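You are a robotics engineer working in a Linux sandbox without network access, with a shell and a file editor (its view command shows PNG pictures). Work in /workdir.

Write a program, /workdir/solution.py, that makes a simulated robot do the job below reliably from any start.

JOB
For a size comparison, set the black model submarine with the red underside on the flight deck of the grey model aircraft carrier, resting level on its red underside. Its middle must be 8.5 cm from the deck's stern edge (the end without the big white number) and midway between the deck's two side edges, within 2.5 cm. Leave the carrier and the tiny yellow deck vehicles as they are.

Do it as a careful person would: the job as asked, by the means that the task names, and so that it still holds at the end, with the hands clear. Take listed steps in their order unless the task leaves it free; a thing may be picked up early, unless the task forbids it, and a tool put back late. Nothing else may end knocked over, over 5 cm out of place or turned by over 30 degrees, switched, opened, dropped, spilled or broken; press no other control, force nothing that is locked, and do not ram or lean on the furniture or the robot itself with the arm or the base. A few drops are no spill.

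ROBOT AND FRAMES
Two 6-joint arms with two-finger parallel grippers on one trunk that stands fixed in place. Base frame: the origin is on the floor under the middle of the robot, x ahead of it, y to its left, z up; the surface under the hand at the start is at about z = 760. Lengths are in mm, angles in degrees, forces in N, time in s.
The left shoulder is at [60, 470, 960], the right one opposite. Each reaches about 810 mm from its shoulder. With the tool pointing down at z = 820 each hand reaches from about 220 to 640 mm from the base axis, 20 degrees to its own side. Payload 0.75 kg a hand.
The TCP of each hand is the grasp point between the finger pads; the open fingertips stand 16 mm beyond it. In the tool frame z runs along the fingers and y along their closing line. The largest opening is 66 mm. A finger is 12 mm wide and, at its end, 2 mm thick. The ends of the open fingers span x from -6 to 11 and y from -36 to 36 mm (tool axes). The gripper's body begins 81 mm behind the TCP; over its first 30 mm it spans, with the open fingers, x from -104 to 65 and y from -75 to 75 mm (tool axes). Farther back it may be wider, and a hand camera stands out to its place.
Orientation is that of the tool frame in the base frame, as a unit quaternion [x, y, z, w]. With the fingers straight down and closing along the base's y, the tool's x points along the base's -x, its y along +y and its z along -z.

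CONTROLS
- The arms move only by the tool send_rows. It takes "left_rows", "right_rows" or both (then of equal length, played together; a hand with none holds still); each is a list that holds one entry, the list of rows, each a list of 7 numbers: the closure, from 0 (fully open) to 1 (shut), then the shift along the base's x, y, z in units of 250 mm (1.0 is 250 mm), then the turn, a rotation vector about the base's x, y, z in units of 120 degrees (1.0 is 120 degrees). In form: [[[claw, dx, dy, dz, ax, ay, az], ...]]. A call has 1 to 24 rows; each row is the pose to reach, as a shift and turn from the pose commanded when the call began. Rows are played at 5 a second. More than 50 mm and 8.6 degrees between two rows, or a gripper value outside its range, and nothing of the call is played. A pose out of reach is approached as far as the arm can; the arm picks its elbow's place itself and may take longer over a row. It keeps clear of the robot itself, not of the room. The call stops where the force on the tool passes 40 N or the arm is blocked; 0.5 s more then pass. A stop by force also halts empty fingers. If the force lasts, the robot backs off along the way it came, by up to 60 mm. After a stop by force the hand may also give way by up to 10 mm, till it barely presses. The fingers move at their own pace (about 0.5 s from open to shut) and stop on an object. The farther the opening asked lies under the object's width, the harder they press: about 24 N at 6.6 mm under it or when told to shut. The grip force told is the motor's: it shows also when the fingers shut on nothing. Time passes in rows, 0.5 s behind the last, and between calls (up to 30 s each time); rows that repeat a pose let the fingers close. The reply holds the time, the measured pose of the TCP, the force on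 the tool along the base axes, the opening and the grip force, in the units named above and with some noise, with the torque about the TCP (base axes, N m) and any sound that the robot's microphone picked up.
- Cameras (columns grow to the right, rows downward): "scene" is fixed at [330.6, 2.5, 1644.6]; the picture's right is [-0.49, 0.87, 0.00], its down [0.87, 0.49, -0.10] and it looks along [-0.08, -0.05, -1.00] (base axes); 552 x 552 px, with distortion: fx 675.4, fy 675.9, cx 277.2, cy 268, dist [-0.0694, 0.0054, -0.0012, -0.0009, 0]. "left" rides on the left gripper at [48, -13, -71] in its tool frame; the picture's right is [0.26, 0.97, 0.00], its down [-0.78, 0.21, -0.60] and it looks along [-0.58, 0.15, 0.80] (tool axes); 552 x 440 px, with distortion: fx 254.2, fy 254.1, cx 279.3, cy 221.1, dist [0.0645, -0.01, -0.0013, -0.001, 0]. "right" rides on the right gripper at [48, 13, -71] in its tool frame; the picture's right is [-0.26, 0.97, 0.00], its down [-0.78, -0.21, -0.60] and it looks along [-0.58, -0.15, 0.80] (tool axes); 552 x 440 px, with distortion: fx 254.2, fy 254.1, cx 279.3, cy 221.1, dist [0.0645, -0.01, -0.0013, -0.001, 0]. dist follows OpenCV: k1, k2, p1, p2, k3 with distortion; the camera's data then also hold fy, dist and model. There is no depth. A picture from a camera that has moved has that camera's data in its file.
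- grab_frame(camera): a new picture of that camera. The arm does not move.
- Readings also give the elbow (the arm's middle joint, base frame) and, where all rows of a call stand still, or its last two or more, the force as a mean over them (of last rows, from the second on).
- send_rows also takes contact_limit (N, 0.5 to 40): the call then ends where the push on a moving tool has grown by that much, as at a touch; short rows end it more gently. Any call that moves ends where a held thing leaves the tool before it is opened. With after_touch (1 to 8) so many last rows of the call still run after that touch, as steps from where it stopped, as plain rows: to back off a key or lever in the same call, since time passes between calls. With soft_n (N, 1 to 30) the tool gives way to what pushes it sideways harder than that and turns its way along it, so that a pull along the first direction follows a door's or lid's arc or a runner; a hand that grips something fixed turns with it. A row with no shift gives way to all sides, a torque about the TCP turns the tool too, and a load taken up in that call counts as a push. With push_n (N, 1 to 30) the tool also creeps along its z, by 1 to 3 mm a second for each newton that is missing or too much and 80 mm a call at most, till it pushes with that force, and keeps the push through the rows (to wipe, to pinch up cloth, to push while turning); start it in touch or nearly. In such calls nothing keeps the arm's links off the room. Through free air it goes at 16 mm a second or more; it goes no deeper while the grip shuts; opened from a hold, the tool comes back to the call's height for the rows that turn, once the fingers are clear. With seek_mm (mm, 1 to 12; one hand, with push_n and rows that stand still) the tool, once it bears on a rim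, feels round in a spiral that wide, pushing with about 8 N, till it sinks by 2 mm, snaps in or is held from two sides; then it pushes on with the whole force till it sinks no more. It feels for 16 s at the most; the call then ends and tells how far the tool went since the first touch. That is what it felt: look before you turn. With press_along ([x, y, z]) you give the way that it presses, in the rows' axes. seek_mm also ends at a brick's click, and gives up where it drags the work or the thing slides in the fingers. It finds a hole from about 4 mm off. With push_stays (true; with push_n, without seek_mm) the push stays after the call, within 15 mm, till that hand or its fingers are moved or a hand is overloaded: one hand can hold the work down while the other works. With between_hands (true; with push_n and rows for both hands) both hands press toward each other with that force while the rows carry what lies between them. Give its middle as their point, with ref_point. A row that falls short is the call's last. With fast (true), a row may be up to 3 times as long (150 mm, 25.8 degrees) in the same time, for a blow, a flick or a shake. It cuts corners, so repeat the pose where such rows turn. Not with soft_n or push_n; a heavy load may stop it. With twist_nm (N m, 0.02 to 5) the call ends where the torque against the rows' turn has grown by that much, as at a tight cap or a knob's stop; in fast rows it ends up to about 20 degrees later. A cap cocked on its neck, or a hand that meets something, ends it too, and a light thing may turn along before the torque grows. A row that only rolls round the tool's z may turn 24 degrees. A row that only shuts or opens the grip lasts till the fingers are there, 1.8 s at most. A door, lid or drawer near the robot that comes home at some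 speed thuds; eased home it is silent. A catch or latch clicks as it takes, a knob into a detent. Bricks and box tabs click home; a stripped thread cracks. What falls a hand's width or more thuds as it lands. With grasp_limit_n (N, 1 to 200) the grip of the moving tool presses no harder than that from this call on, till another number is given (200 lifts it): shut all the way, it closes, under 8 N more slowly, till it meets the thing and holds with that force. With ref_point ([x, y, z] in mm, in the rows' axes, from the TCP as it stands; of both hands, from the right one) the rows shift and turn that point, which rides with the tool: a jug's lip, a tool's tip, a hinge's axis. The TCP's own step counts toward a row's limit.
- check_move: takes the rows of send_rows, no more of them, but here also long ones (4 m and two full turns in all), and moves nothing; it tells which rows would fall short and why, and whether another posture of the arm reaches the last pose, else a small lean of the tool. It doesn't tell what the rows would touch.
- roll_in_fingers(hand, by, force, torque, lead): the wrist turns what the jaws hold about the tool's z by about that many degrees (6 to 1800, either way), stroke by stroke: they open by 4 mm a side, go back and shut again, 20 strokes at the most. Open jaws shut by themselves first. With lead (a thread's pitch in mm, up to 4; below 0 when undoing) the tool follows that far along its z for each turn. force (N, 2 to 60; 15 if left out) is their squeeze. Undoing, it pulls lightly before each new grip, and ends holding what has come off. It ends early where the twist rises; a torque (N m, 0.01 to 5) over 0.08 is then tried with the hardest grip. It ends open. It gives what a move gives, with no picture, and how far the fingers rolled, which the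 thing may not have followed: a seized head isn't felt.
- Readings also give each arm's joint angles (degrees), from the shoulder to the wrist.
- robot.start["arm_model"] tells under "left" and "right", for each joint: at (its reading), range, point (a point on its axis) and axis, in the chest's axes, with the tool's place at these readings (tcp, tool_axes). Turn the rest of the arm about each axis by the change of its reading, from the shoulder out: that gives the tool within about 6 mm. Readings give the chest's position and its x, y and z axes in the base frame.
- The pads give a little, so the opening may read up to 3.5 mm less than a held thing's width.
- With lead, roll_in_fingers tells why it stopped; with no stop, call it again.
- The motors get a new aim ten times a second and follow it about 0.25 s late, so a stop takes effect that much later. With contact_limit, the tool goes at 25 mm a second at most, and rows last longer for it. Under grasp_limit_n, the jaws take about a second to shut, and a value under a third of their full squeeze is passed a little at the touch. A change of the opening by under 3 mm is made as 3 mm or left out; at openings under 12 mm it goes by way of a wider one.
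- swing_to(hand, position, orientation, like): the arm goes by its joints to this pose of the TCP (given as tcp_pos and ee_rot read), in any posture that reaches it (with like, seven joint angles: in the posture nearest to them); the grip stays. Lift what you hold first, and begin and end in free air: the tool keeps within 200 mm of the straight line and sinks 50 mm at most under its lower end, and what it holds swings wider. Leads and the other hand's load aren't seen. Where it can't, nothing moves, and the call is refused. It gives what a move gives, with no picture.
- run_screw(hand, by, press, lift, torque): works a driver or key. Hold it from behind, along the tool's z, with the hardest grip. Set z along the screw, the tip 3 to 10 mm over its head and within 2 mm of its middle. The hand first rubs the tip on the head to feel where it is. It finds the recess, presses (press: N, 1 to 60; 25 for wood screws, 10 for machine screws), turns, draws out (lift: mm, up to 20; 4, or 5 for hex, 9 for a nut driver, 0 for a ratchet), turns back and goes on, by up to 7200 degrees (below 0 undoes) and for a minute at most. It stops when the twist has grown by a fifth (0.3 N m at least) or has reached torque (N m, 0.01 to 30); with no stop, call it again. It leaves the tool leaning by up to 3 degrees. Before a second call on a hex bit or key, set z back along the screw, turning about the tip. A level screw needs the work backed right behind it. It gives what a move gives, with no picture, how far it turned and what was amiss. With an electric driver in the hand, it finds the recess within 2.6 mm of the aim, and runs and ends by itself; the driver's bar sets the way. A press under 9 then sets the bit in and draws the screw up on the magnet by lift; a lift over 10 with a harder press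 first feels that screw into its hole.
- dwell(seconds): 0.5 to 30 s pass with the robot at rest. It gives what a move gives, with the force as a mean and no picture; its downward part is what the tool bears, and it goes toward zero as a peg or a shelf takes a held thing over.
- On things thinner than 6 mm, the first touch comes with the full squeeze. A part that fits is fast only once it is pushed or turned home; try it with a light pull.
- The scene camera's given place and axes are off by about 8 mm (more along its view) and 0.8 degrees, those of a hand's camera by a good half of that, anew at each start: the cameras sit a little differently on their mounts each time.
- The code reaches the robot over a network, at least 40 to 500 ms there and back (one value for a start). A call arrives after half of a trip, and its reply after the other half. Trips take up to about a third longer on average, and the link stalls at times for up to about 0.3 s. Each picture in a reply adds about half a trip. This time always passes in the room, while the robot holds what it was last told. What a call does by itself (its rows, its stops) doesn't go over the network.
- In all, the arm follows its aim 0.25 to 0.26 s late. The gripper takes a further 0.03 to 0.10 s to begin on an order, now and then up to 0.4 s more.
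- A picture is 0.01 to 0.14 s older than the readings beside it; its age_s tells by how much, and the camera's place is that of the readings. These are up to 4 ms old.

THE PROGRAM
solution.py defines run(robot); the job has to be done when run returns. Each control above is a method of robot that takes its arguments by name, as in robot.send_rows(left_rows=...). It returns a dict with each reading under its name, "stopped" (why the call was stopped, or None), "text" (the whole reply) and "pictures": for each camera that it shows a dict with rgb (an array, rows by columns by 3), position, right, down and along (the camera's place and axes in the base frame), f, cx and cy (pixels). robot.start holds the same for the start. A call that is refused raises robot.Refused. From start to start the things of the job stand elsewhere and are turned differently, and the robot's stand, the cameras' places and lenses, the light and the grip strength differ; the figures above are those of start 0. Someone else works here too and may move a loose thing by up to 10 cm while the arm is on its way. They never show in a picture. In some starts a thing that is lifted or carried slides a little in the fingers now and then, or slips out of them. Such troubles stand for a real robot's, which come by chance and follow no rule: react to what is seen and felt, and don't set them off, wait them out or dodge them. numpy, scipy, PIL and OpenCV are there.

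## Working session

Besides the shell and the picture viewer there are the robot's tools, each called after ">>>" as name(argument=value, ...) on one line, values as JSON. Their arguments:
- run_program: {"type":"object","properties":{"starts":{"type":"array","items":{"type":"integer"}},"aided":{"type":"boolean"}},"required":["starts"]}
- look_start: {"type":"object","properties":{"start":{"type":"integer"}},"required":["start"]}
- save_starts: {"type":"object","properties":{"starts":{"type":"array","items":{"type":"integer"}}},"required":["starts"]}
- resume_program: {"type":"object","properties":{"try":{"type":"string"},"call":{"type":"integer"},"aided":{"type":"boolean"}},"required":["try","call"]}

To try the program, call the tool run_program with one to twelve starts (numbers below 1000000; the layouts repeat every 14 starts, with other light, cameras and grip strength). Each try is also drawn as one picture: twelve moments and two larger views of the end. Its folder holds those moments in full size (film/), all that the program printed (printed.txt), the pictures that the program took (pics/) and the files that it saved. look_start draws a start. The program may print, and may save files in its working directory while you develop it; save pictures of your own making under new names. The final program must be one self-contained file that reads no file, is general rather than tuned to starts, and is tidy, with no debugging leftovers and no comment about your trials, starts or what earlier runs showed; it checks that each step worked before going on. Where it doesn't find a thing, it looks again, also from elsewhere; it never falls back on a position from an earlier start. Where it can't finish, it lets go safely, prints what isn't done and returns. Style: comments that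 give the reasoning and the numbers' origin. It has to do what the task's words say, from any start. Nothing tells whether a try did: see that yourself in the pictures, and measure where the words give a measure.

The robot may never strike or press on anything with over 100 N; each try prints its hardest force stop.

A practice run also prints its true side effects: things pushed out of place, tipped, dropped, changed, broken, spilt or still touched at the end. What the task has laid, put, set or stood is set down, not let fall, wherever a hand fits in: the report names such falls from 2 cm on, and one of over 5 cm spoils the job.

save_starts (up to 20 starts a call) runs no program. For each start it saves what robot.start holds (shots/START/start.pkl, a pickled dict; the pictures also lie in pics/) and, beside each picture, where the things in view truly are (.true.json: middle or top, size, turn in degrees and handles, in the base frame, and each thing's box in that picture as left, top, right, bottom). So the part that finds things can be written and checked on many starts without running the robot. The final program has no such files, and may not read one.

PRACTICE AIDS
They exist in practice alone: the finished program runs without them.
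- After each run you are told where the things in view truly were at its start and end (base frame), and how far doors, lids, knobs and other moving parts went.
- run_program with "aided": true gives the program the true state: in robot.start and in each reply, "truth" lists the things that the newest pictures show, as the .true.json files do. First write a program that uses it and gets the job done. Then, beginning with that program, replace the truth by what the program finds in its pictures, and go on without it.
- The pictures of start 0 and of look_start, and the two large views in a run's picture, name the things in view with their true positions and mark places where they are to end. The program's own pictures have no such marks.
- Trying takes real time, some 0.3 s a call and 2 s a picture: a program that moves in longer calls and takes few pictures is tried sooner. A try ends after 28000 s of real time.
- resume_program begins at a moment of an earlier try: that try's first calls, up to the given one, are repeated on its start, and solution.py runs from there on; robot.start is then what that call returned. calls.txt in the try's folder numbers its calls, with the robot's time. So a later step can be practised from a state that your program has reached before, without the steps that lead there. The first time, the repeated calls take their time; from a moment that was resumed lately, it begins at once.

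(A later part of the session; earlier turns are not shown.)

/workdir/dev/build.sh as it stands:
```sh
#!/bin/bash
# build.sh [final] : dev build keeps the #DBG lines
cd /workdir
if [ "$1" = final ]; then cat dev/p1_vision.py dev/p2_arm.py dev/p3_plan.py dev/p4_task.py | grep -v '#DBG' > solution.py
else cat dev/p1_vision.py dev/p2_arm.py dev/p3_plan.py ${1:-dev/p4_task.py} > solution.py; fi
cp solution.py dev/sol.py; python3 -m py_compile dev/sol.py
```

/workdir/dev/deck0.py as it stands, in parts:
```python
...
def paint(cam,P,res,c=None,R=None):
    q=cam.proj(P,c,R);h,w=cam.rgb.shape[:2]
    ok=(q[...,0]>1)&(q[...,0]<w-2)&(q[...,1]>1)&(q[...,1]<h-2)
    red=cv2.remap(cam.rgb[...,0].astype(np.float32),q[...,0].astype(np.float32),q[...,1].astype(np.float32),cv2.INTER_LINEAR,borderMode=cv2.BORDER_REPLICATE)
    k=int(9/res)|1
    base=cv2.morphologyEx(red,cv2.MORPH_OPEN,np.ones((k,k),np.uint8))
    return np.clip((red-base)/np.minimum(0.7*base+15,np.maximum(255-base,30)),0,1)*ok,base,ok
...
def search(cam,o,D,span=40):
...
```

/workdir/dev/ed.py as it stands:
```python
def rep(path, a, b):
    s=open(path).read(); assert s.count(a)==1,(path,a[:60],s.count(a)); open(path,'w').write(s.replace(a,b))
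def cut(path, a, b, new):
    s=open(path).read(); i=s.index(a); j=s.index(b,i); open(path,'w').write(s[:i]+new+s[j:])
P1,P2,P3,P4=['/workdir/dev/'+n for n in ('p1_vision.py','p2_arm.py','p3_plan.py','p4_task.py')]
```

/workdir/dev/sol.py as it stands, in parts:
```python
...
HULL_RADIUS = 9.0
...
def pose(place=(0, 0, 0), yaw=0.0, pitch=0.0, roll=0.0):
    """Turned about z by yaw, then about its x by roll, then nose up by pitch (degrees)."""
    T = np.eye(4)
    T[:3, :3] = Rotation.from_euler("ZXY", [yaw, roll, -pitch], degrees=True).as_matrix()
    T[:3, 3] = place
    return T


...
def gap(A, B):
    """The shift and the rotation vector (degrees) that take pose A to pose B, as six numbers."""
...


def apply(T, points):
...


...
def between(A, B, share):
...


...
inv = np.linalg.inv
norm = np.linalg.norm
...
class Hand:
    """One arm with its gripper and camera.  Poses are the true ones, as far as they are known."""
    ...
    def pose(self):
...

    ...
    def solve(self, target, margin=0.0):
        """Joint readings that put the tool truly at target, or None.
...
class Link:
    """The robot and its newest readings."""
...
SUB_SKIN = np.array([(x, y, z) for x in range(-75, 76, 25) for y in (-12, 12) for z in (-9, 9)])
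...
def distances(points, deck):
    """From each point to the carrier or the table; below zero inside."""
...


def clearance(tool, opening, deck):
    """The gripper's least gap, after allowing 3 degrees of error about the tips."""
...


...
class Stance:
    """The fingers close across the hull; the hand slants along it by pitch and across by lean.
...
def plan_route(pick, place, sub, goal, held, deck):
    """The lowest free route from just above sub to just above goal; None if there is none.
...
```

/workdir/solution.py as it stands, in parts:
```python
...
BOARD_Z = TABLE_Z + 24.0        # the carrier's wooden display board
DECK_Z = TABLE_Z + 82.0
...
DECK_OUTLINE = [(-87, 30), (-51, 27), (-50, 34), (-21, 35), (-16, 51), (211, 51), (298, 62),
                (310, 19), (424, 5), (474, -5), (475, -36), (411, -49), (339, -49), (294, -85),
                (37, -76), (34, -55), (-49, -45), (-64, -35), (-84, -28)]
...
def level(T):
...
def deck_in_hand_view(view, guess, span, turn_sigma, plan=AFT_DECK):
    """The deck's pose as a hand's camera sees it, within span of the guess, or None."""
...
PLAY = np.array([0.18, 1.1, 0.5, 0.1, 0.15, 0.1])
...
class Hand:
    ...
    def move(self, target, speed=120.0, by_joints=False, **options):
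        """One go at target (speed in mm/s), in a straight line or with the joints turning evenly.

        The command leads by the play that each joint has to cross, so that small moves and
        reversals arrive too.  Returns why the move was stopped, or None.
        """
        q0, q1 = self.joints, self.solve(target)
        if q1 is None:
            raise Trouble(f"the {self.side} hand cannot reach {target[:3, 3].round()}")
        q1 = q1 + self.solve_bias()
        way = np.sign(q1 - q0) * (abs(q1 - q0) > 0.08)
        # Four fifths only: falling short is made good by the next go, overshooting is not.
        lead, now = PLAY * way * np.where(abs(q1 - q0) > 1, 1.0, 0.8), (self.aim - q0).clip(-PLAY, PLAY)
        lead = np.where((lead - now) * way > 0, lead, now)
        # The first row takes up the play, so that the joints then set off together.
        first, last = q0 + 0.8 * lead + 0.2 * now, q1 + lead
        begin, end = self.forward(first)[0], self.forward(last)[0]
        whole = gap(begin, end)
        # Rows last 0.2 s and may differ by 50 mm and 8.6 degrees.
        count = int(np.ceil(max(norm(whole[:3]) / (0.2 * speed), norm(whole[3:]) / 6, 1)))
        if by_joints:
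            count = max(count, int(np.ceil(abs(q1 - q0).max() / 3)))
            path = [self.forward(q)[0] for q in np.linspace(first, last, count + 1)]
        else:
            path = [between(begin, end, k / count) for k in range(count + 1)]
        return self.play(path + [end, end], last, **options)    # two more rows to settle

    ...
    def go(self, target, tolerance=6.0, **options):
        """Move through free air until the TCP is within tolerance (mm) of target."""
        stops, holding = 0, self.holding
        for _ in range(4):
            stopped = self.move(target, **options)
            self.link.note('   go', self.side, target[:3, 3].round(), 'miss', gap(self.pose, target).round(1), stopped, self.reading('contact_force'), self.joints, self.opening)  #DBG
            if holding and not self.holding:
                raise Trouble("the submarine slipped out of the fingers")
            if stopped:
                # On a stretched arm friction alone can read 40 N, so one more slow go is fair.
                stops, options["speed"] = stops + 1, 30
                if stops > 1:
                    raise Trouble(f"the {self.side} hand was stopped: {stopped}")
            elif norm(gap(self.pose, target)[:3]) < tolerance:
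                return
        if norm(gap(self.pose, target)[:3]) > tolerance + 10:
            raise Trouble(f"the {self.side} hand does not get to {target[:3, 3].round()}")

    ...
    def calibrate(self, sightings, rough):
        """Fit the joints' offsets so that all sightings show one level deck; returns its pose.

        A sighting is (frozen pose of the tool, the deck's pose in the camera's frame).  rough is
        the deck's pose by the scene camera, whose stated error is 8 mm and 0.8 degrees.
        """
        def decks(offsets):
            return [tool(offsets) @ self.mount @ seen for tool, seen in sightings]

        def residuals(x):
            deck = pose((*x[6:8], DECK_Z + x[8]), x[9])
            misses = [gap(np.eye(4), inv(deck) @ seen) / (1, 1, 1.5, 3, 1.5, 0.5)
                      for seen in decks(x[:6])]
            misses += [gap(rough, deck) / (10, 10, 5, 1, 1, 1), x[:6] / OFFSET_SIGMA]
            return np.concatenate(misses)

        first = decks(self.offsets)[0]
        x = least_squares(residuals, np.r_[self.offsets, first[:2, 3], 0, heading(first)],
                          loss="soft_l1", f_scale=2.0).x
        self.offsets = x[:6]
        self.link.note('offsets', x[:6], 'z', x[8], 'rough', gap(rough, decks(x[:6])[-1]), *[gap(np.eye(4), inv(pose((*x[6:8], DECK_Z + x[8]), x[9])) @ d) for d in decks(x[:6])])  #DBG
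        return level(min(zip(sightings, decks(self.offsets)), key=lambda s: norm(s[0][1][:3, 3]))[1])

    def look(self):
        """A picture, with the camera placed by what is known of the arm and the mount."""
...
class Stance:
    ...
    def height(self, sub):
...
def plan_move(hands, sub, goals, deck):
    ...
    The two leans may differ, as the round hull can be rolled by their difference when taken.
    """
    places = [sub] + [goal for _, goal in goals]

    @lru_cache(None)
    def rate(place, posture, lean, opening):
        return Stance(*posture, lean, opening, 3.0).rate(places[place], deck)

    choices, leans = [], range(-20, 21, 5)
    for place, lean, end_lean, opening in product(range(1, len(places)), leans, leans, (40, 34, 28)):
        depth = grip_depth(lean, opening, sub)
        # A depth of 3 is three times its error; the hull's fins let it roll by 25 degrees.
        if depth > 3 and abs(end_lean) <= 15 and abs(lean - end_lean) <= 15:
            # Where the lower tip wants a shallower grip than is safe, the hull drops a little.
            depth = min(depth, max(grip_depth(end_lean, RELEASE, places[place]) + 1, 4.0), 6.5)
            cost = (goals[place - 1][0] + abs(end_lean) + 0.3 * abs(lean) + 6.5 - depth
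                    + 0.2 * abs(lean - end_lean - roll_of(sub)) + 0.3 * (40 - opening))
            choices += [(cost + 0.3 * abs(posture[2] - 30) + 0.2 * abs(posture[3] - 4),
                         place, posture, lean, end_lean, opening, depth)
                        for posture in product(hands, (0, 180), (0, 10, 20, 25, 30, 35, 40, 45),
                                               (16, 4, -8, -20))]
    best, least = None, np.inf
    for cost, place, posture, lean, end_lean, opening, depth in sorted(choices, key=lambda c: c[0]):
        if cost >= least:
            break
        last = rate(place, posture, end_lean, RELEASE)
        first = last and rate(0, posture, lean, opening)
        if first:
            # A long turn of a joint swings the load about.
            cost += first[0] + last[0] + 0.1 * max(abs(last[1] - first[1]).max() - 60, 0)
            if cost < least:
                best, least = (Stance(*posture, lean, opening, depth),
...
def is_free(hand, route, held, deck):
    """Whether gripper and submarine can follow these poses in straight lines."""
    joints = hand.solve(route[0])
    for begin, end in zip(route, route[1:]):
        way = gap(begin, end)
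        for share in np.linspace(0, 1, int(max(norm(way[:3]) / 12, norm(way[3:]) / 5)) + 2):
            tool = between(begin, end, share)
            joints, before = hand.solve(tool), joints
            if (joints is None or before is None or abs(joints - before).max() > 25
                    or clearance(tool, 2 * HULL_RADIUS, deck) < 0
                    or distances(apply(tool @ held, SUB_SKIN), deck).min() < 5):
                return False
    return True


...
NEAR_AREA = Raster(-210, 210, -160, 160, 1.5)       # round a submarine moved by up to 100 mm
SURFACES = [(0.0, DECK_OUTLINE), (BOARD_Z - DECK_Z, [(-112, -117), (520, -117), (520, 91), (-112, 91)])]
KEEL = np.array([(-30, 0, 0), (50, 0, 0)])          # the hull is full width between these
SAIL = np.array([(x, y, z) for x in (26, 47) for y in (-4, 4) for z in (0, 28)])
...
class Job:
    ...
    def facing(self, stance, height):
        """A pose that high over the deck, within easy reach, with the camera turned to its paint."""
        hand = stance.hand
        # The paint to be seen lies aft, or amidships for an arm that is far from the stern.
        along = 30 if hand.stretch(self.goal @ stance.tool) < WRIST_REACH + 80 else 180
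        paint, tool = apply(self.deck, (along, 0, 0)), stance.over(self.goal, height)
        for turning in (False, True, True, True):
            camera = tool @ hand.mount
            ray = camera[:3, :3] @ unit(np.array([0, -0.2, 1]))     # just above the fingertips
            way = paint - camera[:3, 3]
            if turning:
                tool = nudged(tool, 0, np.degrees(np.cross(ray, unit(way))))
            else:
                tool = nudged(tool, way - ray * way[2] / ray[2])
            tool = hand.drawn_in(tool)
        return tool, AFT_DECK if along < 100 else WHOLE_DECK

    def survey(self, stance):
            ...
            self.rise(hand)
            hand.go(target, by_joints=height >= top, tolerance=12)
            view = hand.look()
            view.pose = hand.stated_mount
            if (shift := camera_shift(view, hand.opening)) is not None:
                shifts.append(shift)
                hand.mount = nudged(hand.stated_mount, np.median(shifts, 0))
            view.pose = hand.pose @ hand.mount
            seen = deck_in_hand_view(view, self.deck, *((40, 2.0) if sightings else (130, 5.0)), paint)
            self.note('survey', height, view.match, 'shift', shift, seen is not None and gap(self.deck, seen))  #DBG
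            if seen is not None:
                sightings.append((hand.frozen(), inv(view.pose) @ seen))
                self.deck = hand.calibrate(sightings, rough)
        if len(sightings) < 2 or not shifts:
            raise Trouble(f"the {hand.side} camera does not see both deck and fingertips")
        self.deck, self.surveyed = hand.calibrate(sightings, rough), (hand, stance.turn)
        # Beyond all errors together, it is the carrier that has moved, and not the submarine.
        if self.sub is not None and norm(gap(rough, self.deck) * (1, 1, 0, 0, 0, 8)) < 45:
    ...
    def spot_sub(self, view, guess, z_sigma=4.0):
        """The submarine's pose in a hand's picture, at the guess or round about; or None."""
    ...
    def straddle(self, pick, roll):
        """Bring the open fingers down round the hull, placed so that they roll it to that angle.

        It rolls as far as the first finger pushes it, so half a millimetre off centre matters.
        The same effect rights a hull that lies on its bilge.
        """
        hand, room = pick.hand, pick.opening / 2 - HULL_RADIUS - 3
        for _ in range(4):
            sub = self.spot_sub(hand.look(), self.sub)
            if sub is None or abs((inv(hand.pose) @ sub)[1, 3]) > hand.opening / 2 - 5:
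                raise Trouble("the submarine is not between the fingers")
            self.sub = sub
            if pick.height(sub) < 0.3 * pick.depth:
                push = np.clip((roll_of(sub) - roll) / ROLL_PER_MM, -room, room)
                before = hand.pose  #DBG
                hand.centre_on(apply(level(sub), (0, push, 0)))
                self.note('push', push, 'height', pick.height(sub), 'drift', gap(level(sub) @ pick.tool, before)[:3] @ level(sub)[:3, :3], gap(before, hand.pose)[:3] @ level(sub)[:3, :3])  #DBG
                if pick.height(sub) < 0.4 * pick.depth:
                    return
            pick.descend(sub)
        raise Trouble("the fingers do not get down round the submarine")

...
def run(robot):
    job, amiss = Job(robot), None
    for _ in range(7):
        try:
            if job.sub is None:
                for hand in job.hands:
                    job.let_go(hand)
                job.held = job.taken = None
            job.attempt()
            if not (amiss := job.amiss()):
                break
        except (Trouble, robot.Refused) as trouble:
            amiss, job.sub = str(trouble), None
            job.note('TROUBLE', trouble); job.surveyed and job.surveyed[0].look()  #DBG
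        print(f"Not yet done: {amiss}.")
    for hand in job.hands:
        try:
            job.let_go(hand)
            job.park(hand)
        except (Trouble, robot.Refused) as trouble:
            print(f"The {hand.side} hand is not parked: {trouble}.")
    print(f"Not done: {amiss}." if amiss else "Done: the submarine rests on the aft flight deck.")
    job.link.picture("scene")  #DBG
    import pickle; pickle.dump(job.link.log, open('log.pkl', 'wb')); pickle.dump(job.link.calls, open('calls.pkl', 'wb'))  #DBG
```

```bash
cd /workdir; dev/build.sh; cat > dev/r1.py <<'EOF'
import sys,time,pickle,re;sys.path.insert(0,'/workdir/dev')
from sol import *
import sol
import os;os.chdir('/tmp')
np.set_printoptions(suppress=True,precision=1,linewidth=200)
class R:pass
run_=sys.argv[1]
log=pickle.load(open(f'/workdir/{run_}/log.pkl','rb'))
notes=open(f'/workdir/{run_}/notes.txt').read().split('\n')
i=[k for k,l in enumerate(notes) if 'route None' in l][0]
pic=[int(l.split()[2]) for l in notes[:i] if ' PIC ' in l and 'scene' not in l][-1]
pl=[l for l in notes[:i] if 'PLAN' in l][-1];print(pl)
e=log[pic]; nxt=[x for x in log[pic+1:] if 'job' in x][0]
s=int(run_.split('start')[1])%14
r=R();r.start=pickle.load(open(f'/workdir/shots/{s}/start.pkl','rb'));link=Link(r)
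w=pl.split();h=Hand(link,w[2]);h.offsets=e['offsets']
turn,pitch,along,lean,op,depth,el=[float(w[k]) for k in (4,6,8,10,12,14,16)]
pick=Stance(h,turn,pitch,along,lean,op,depth);place=Stance(h,turn,pitch,along,el,30,depth)
j=nxt['job'];deck,sub,held=j['deck'],j['sub'],j['held']
goal=deck@pose((0,0,9),float(w[-1]))
def is_free(hand, route, held, deck):
    joints = hand.solve(route[0])
    for k,(begin, end) in enumerate(zip(route, route[1:])):
        way = gap(begin, end)
        for share in np.linspace(0, 1, int(max(norm(way[:3]) / 12, norm(way[3:]) / 5)) + 2):
            tool = between(begin, end, share)
            joints, before = hand.solve(tool), joints
            a=(joints is None or before is None or abs(joints - before).max() > 25, clearance(tool, 2 * HULL_RADIUS, deck), distances(apply(tool @ held, SUB_SKIN), deck).min())
            if a[0] or a[1]<0 or a[2]<5:
                print('leg',k,round(share,2),(inv(deck)@tool)[:3,3],a,joints);return False
    return True
sol.is_free=is_free
print(plan_route(pick,place,sub,goal,held,deck) is not None)
EOF
for r in 018_start50 015_start29 014_start25; do OMP_NUM_THREADS=1 python3 dev/r1.py runs/$r; done
```

```text
166.2 PLAN left turn 180 pitch 10 along 4 lean 5 open 40 depth 6.1 -> 0 [  35.5 -149.8  -70.0] 0.0
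leg 0 0.0 [  44.  -147.4  -40.5] (np.False_, np.float64(-0.4088229678509707), np.float64(11.782295860064892)) [ 51.8  16.6 125.3  -7.1  45.4   6.7]
leg 0 0.0 [  44.  -147.4  -40.5] (np.False_, np.float64(-0.4088229678509707), np.float64(11.782295860064892)) [ 51.8  16.6 125.3  -7.1  45.4   6.7]
leg 0 0.0 [  44.  -147.4  -40.5] (np.False_, np.float64(-0.4088229678509707), np.float64(11.782295860064892)) [ 51.8  16.6 125.3  -7.1  45.4   6.7]
leg 0 0.0 [  44.  -147.4  -40.5] (np.False_, np.float64(-0.4088229678509707), np.float64(11.782295860064892)) [ 51.8  16.6 125.3  -7.1  45.4   6.7]
leg 0 0.0 [  44.  -147.4  -40.5] (np.False_, np.float64(-0.4088229678509707), np.float64(11.782295860064892)) [ 51.8  16.6 125.3  -7.1  45.4   6.7]
leg 0 0.0 [  44.  -147.4  -40.5] (np.False_, np.float64(-0.4088229678509707), np.float64(11.782295860064892)) [ 51.8  16.6 125.3  -7.1  45.4   6.7]
leg 0 0.0 [  44.  -147.4  -40.5] (np.False_, np.float64(-0.4088229678509707), np.float64(11.782295860064892)) [ 51.8  16.6 125.3  -7.1  45.4   6.7]
leg 0 0.0 [  44.  -147.4  -40.5] (np.False_, np.float64(-0.4088229678509707), np.float64(11.782295860064892)) [ 51.8  16.6 125.3  -7.1  45.4   6.7]
leg 0 0.0 [  44.  -147.4  -40.5] (np.False_, np.float64(-0.4088229678509707), np.float64(11.782295860064892)) [ 51.8  16.6 125.3  -7.1  45.4   6.7]
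False
 39.1 PLAN left turn 180 pitch 10 along 4 lean 0 open 40 depth 6.5 -> 0 [ 117.6 -159.2  -73.0] 0.0
583.9 PLAN left turn 0 pitch 30 along -20 lean 0 open 28 depth 6.5 -> 0 [ 105.4 -138.5  -73.0] 0.0Traceback (most recent call last):
  File "/workdir/dev/r1.py", line 16, in <module>
    w=pl.split();h=Hand(link,w[2]);h.offsets=e['offsets']
                                             ~^^^^^^^^^^^
KeyError: 'offsets'
Traceback (most recent call last):
  File "/workdir/dev/r1.py", line 16, in <module>
    w=pl.split();h=Hand(link,w[2]);h.offsets=e['offsets']
                                             ~^^^^^^^^^^^
KeyError: 'offsets'
```

```bash
cd /workdir; OMP_NUM_THREADS=1 python3 dev/t4.py 0 | cut -c1-220; grep -h "route" runs/018_start43/notes.txt runs/018_start46/notes.txt
```

```text
0 0 [   0. -163.] ('left turn 0 pitch 30 along 4 lean 0 open 40 depth 6.5', 457, 564, 0, 0, array([93., 26.]), array([54., 57.])) 0.3 [   4. -155.  -43.]
1 0 [ 115. -157.] ('left turn 180 pitch 10 along 4 lean 5 open 40 depth 6.1', 461, 384, 0, 0, array([92., 62.]), array([113.,  63.])) 7.3 [   4. -155.  -41.]
2 0 [ 147. -171.] ('left turn 0 pitch 45 along -20 lean 5 open 40 depth 6.1', 570, 559, 0, 20, array([51., 31.]), array([57., 38.])) 4.7 [ -20. -155.  -45.]
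3 0 [ -14. -166.] ('left turn 0 pitch 35 along 4 lean 0 open 40 depth 6.5', 422, 560, 0, 0, array([103.,  27.]), array([56., 57.])) 1.0 [   4. -155.  -44.]
4 0 [  86. -189.] ('left turn 180 pitch 10 along 4 lean 0 open 40 depth 6.5', 433, 384, 0, 0, array([100.,  57.]), array([113.,  63.])) 4.4 [   4. -155.  -42.]
5 0 [   0. -175.] ('left turn 0 pitch 45 along -20 lean 0 open 40 depth 6.5', 462, 559, 0, 20, array([92., 31.]), array([57., 38.])) 4.6 [ -20. -155.  -45.]
6 0 [  94. -141.] ('left turn 0 pitch 40 along 4 lean 10 open 28 depth 5.3', 536, 565, 0, 10, array([67., 23.]), array([53., 47.])) 11.4 [   4. -155.  -43.]
7 0 [ 123. -174.] ('left turn 0 pitch 35 along 4 lean 0 open 40 depth 6.5', 527, 560, 0, 0, array([70., 32.]), array([56., 57.])) 0.3 [   4. -155.  -44.]
8 0 [ 124. -171.] ('left turn 180 pitch 10 along 4 lean 0 open 40 depth 6.5', 420, 339, 0, 0, array([104.,  56.]), array([123.,  59.])) 5.4 [   4. -155.  -42.]
9 0 [   6. -160.] ('left turn 0 pitch 30 along 4 lean 0 open 40 depth 6.5', 463, 564, 0, 0, array([91., 27.]), array([54., 57.])) 0.3 [   4. -155.  -43.]
10 0 [ 161. -162.] ('left turn 0 pitch 30 along 4 lean 5 open 40 depth 6.1', 503, 501, 0, 0, array([79., 27.]), array([80., 50.])) 0.3 [   4. -155.  -43.]
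11 0 [  67. -176.] ('left turn 0 pitch 35 along 4 lean 0 open 40 depth 6.5', 479, 560, 0, 0, array([87., 27.]), array([56., 57.])) 0.9 [   4. -155.  -44.]
12 0 [ 118. -198.] ('left turn 0 pitch 35 along 4 lean 0 open 40 depth 6.5', 511, 560, 0, 0, array([76., 29.]), array([56., 57.])) 0.8 [   4. -155.  -44.]
13 0 [ -24. -142.] ('left turn 0 pitch 30 along -20 lean 5 open 28 depth 6.5', 450, 571, 0, 10, array([95., 25.]), array([50., 56.])) 14.3 [ -20. -155.  -43.]
101.7 route [[125.0, -161.0, -40.0], [4.0, -155.0, -40.0], [4.0, -155.0, 51.0], [4.0, 0.0, 51.0], [4.0, 0.0, 51.0]]
 96.4 route [[97.0, -189.0, -39.0], [4.0, -155.0, -39.0], [4.0, -155.0, 50.0], [4.0, 0.0, 50.0], [4.0, 0.0, 50.0]]
```

```bash
cd /workdir; cat > dev/mv.py <<'EOF'
import glob,re,ast,numpy as np
n=0
for f in sorted(glob.glob('runs/0*/notes.txt')):
    prev=None;n+=1;gr=False
    for l in open(f):
        if 'GRIP' in l or 'TROUBLE' in l: gr=True
        if 'PLAN' in l: gr=False
        m=re.search(r'PIC \d+ \w+ (\[.*\])',l)
        if not m: continue
        try:t=ast.literal_eval(m.group(1))
        except: continue
        sub=[o for o in t if o[2] is not None];dk=[o for o in t if o[2] is None]
        if not sub or not dk: continue
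        s,d=sub[0],dk[0]
        a=np.radians(d[1]+180);R=np.array([[np.cos(a),np.sin(a)],[-np.sin(a),np.cos(a)]])
        rel=R@(np.array(s[0][:2])-d[0][:2])
        if prev is not None:
            ds=np.linalg.norm(np.array(s[0][:2])-prev[0][0][:2]);dd=np.linalg.norm(np.array(d[0][:2])-prev[1][0][:2])
            if (ds>25 and s[0][2]<800 and prev[0][0][2]<800 and not gr) or dd>8:
                print(f[5:16],l.split()[0],'sub' if dd<=8 else 'CARRIER',prev[2].round(),'->',rel.round(),'d',round(max(ds,dd)),'yaw',s[1]-d[1],'tilt',s[2],'z',s[0][2])
        prev=(s,d,rel)
print(n)
EOF
python3 dev/mv.py
```

```text
009_start11 56.3 sub [  67. -176.] -> [   3. -173.] d 64 yaw 0.0 tilt 3 z 777.0
010_start7/ 58.4 sub [ 123. -174.] -> [  62. -177.] d 61 yaw 0.0 tilt 3 z 777.0
011_start3/ 51.9 sub [ -14. -166.] -> [  37. -158.] d 52 yaw 1.0 tilt 20 z 777.0
013_start3/ 59.3 sub [ -14. -166.] -> [  73. -178.] d 88 yaw 0.0 tilt 10 z 777.0
014_start25 59.3 sub [  67. -176.] -> [ 104. -138.] d 53 yaw 8.0 tilt 13 z 777.0
014_start27 66.8 sub [ -24. -142.] -> [  26. -186.] d 67 yaw 4.0 tilt 10 z 777.0
015_start31 72.5 sub [ -14. -166.] -> [  66. -186.] d 82 yaw -2.0 tilt 12 z 777.0
015_start36 158.4 CARRIER [ -25. -148.] -> [-5.  3.] d 192 yaw 0.0 tilt 4 z 887.0
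016_start30 81.9 sub [ 147. -171.] -> [ 223. -146.] d 80 yaw 1.0 tilt 5 z 777.0
016_start36 72.0 sub [ 124. -171.] -> [ 181. -160.] d 58 yaw 1.0 tilt 4 z 777.0
016_start41 84.9 sub [ -24. -142.] -> [  51. -157.] d 76 yaw -1.0 tilt 0 z 777.0
018_start44 90.0 sub [ 147. -171.] -> [ 205. -168.] d 58 yaw 0.0 tilt 2 z 777.0
018_start45 86.1 sub [ -14. -166.] -> [  59. -171.] d 73 yaw 0.0 tilt 6 z 777.0
018_start48 97.8 sub [  94. -141.] -> [  24. -148.] d 70 yaw 0.0 tilt 7 z 777.0
018_start50 79.6 sub [ 124. -171.] -> [  38. -156.] d 88 yaw -2.0 tilt 41 z 775.0
018_start55 101.8 sub [ -24. -142.] -> [  15. -182.] d 56 yaw -6.0 tilt 23 z 777.0
019_start59 229.6 sub [  -4. -149.] -> [ -53. -163.] d 51 yaw 6.0 tilt 50 z 774.0
019_start60 204.7 sub [   1. -151.] -> [  54. -186.] d 63 yaw 1.0 tilt 20 z 777.0
019_start63 86.7 sub [ 123. -174.] -> [ 207. -151.] d 87 yaw 1.0 tilt 22 z 777.0
019_start65 90.5 sub [   6. -160.] -> [  62. -149.] d 57 yaw 1.0 tilt 4 z 777.0
68
```

```bash
cd /workdir/dev; cat > e16.py <<'EOF'
from ed import *
rep(P3,'''    joints = hand.solve(route[0])
    for begin''','''    joints = hand.solve(route[0])
    # The hand is below the first pose already, so a gap as tight as there will do elsewhere too.
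    least = min(clearance(route[0], 2 * HULL_RADIUS, deck) - 1, 0)
    for begin''')
rep(P3,"or clearance(tool, 2 * HULL_RADIUS, deck) < 0\n","or clearance(tool, 2 * HULL_RADIUS, deck) < least\n")
rep(P3,'''    choices, leans = [], range(-20, 21, 5)
    for place, lean, end_lean, opening in product(range(1, len(places)), leans, leans, (40, 34, 28)):
''','''    choices, leans, openings = [], range(-20, 21, 5), (40, 34, 28)
    postures = list(product(hands, (0, 180), (0, 10, 20, 25, 30, 35, 40, 45), (16, 4, -8, -20)))
    for place, lean, end_lean, opening in product(range(1, len(places)), leans, leans, openings):
''')
rep(P3,'''                         place, posture, lean, end_lean, opening, depth)
                        for posture in product(hands, (0, 180), (0, 10, 20, 25, 30, 35, 40, 45),
                                               (16, 4, -8, -20))]
    best, least = None, np.inf
    for cost, place, posture, lean, end_lean, opening, depth in sorted(choices, key=lambda c: c[0]):
''','''                         place, posture, lean, end_lean, opening, depth) for posture in postures]
    choices.sort(key=lambda choice: choice[0])
    best, least = None, np.inf
    for cost, place, posture, lean, end_lean, opening, depth in choices:
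''')
rep(P2,'''        lead, now = PLAY * way * np.where(abs(q1 - q0) > 1, 1.0, 0.8), (self.aim - q0).clip(-PLAY, PLAY)
''','''        lead = PLAY * way * np.where(abs(q1 - q0) > 1, 1.0, 0.8)
        now = (self.aim - q0).clip(-PLAY, PLAY)
''')
rep(P2,'''        # Four fifths only: falling short is made good by the next go, overshooting is not.
''','''        # Four fifths only for small turns: the next go makes up for falling short.
''')
rep(P2,'''        return level(min(zip(sightings, decks(self.offsets)), key=lambda s: norm(s[0][1][:3, 3]))[1])
''','''        closest = np.argmin([norm(seen[:3, 3]) for _, seen in sightings])
        return level(decks(self.offsets)[closest])
''')
rep(P4,'''SURFACES = [(0.0, DECK_OUTLINE), (BOARD_Z - DECK_Z, [(-112, -117), (520, -117), (520, 91), (-112, 91)])]
''','''SURFACES = [(0.0, DECK_OUTLINE),                    # (height, outline) in the deck frame
            (BOARD_Z - DECK_Z, [(-112, -117), (520, -117), (520, 91), (-112, 91)])]
''')
rep(P4,'''"""A pose that high over the deck, within easy reach, with the camera turned to its paint."""''','''"""A pose that high over the deck, in easy reach, with the camera turned to its paint."""''')
rep(P4,'''            seen = deck_in_hand_view(view, self.deck, *((40, 2.0) if sightings else (130, 5.0)), paint)
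''','''            span, turn_sigma = (40, 2.0) if sightings else (130, 5.0)
            seen = deck_in_hand_view(view, self.deck, span, turn_sigma, paint)
''')
rep(P4,'''        for _ in range(4):
            sub = self.spot_sub(hand.look(), self.sub)
            if sub is None or abs''','''        # A leaning tip may meet the table a little early, so a shallower grip will do in the end.
        for shortfall in np.multiply((0.3, 0.3, 0.4, 0.5, 0.5), pick.depth):
            sub = self.spot_sub(hand.look(), self.sub)
            if sub is None or abs''')
rep(P4,"if pick.height(sub) < 0.3 * pick.depth:","if pick.height(sub) < shortfall:")
rep(P4,"if pick.height(sub) < 0.4 * pick.depth:","if pick.height(sub) < shortfall + 0.5:")
rep(P4,'''        except (Trouble, robot.Refused) as trouble:
            amiss, job.sub''','''        except (Trouble, robot.Refused, ValueError) as trouble:     # the last from a failed fit
            amiss, job.sub''')
EOF
python3 e16.py; cd ..; dev/build.sh final; awk 'length>99{print FILENAME": "FNR": "length}' solution.py; wc -l solution.py; python3 -m pyflakes solution.py 2>&1 | head; grep -n "self.note\|link.note\|DBG\|\.match\|\.text" solution.py; OMP_NUM_THREADS=1; dev/build.sh; python3 dev/r1.py runs/018_start50 | tail -1
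```

```text
solution.py: 1176: 100
1416 solution.py
python3.13: No module named pyflakes
282:        scores = cv2.matchTemplate(blur(marks, 1 / plan.step), plan.pattern, cv2.TM_CCORR)
False
```

```bash
cd /workdir; sed -i 's/^sol.is_free=is_free/if len(sys.argv)>2: sol.is_free=is_free/' dev/r1.py; OMP_NUM_THREADS=1 python3 dev/r1.py runs/018_start50 | tail -1
cat > dev/unused.py <<'EOF'
import ast,re,collections
src=open('/workdir/solution.py').read();t=ast.parse(src)
loads=collections.Counter()
for n in ast.walk(t):
    if isinstance(n,ast.Name) and isinstance(n.ctx,ast.Load):loads[n.id]+=1
    if isinstance(n,ast.Attribute) and isinstance(n.ctx,ast.Load):loads[n.attr]+=1
for n in ast.walk(t):
    if isinstance(n,(ast.FunctionDef,ast.ClassDef)) and not loads[n.name] and not n.name.startswith('__'):print('def',n.name)
    if isinstance(n,ast.Attribute) and isinstance(n.ctx,ast.Store) and not loads[n.attr]:print('attr',n.attr,n.lineno)
    if isinstance(n,ast.FunctionDef):
        l={m.id for m in ast.walk(n) if isinstance(m,ast.Name) and isinstance(m.ctx,ast.Load)}
        for m in ast.walk(n):
            if isinstance(m,ast.Name) and isinstance(m.ctx,ast.Store) and m.id not in l and m.id!='_':print('local',m.id,m.lineno)
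        for a in n.args.args:
            if a.arg not in l and a.arg!='self':print('arg',a.arg,n.name)
for n in t.body:
    if isinstance(n,ast.Assign):
        for m in ast.walk(n):
            if isinstance(m,ast.Name) and isinstance(m.ctx,ast.Store) and not loads[m.id]:print('global',m.id)
EOF
dev/build.sh final; python3 dev/unused.py; sed -n 1176p solution.py; dev/build.sh
```

```text
True
def run
        """Whether the scene camera sees the carrier elsewhere now; the deck's pose then follows."""
```

```bash
cd /workdir/dev; python3 - <<'EOF'
from ed import *
rep(P4,'''"""Whether the scene camera sees the carrier elsewhere now; the deck's pose then follows."""''','''"""Whether the scene camera sees the carrier elsewhere; the deck's pose then follows."""''')
EOF
cd ..; dev/build.sh
```

```text
(no output)
```

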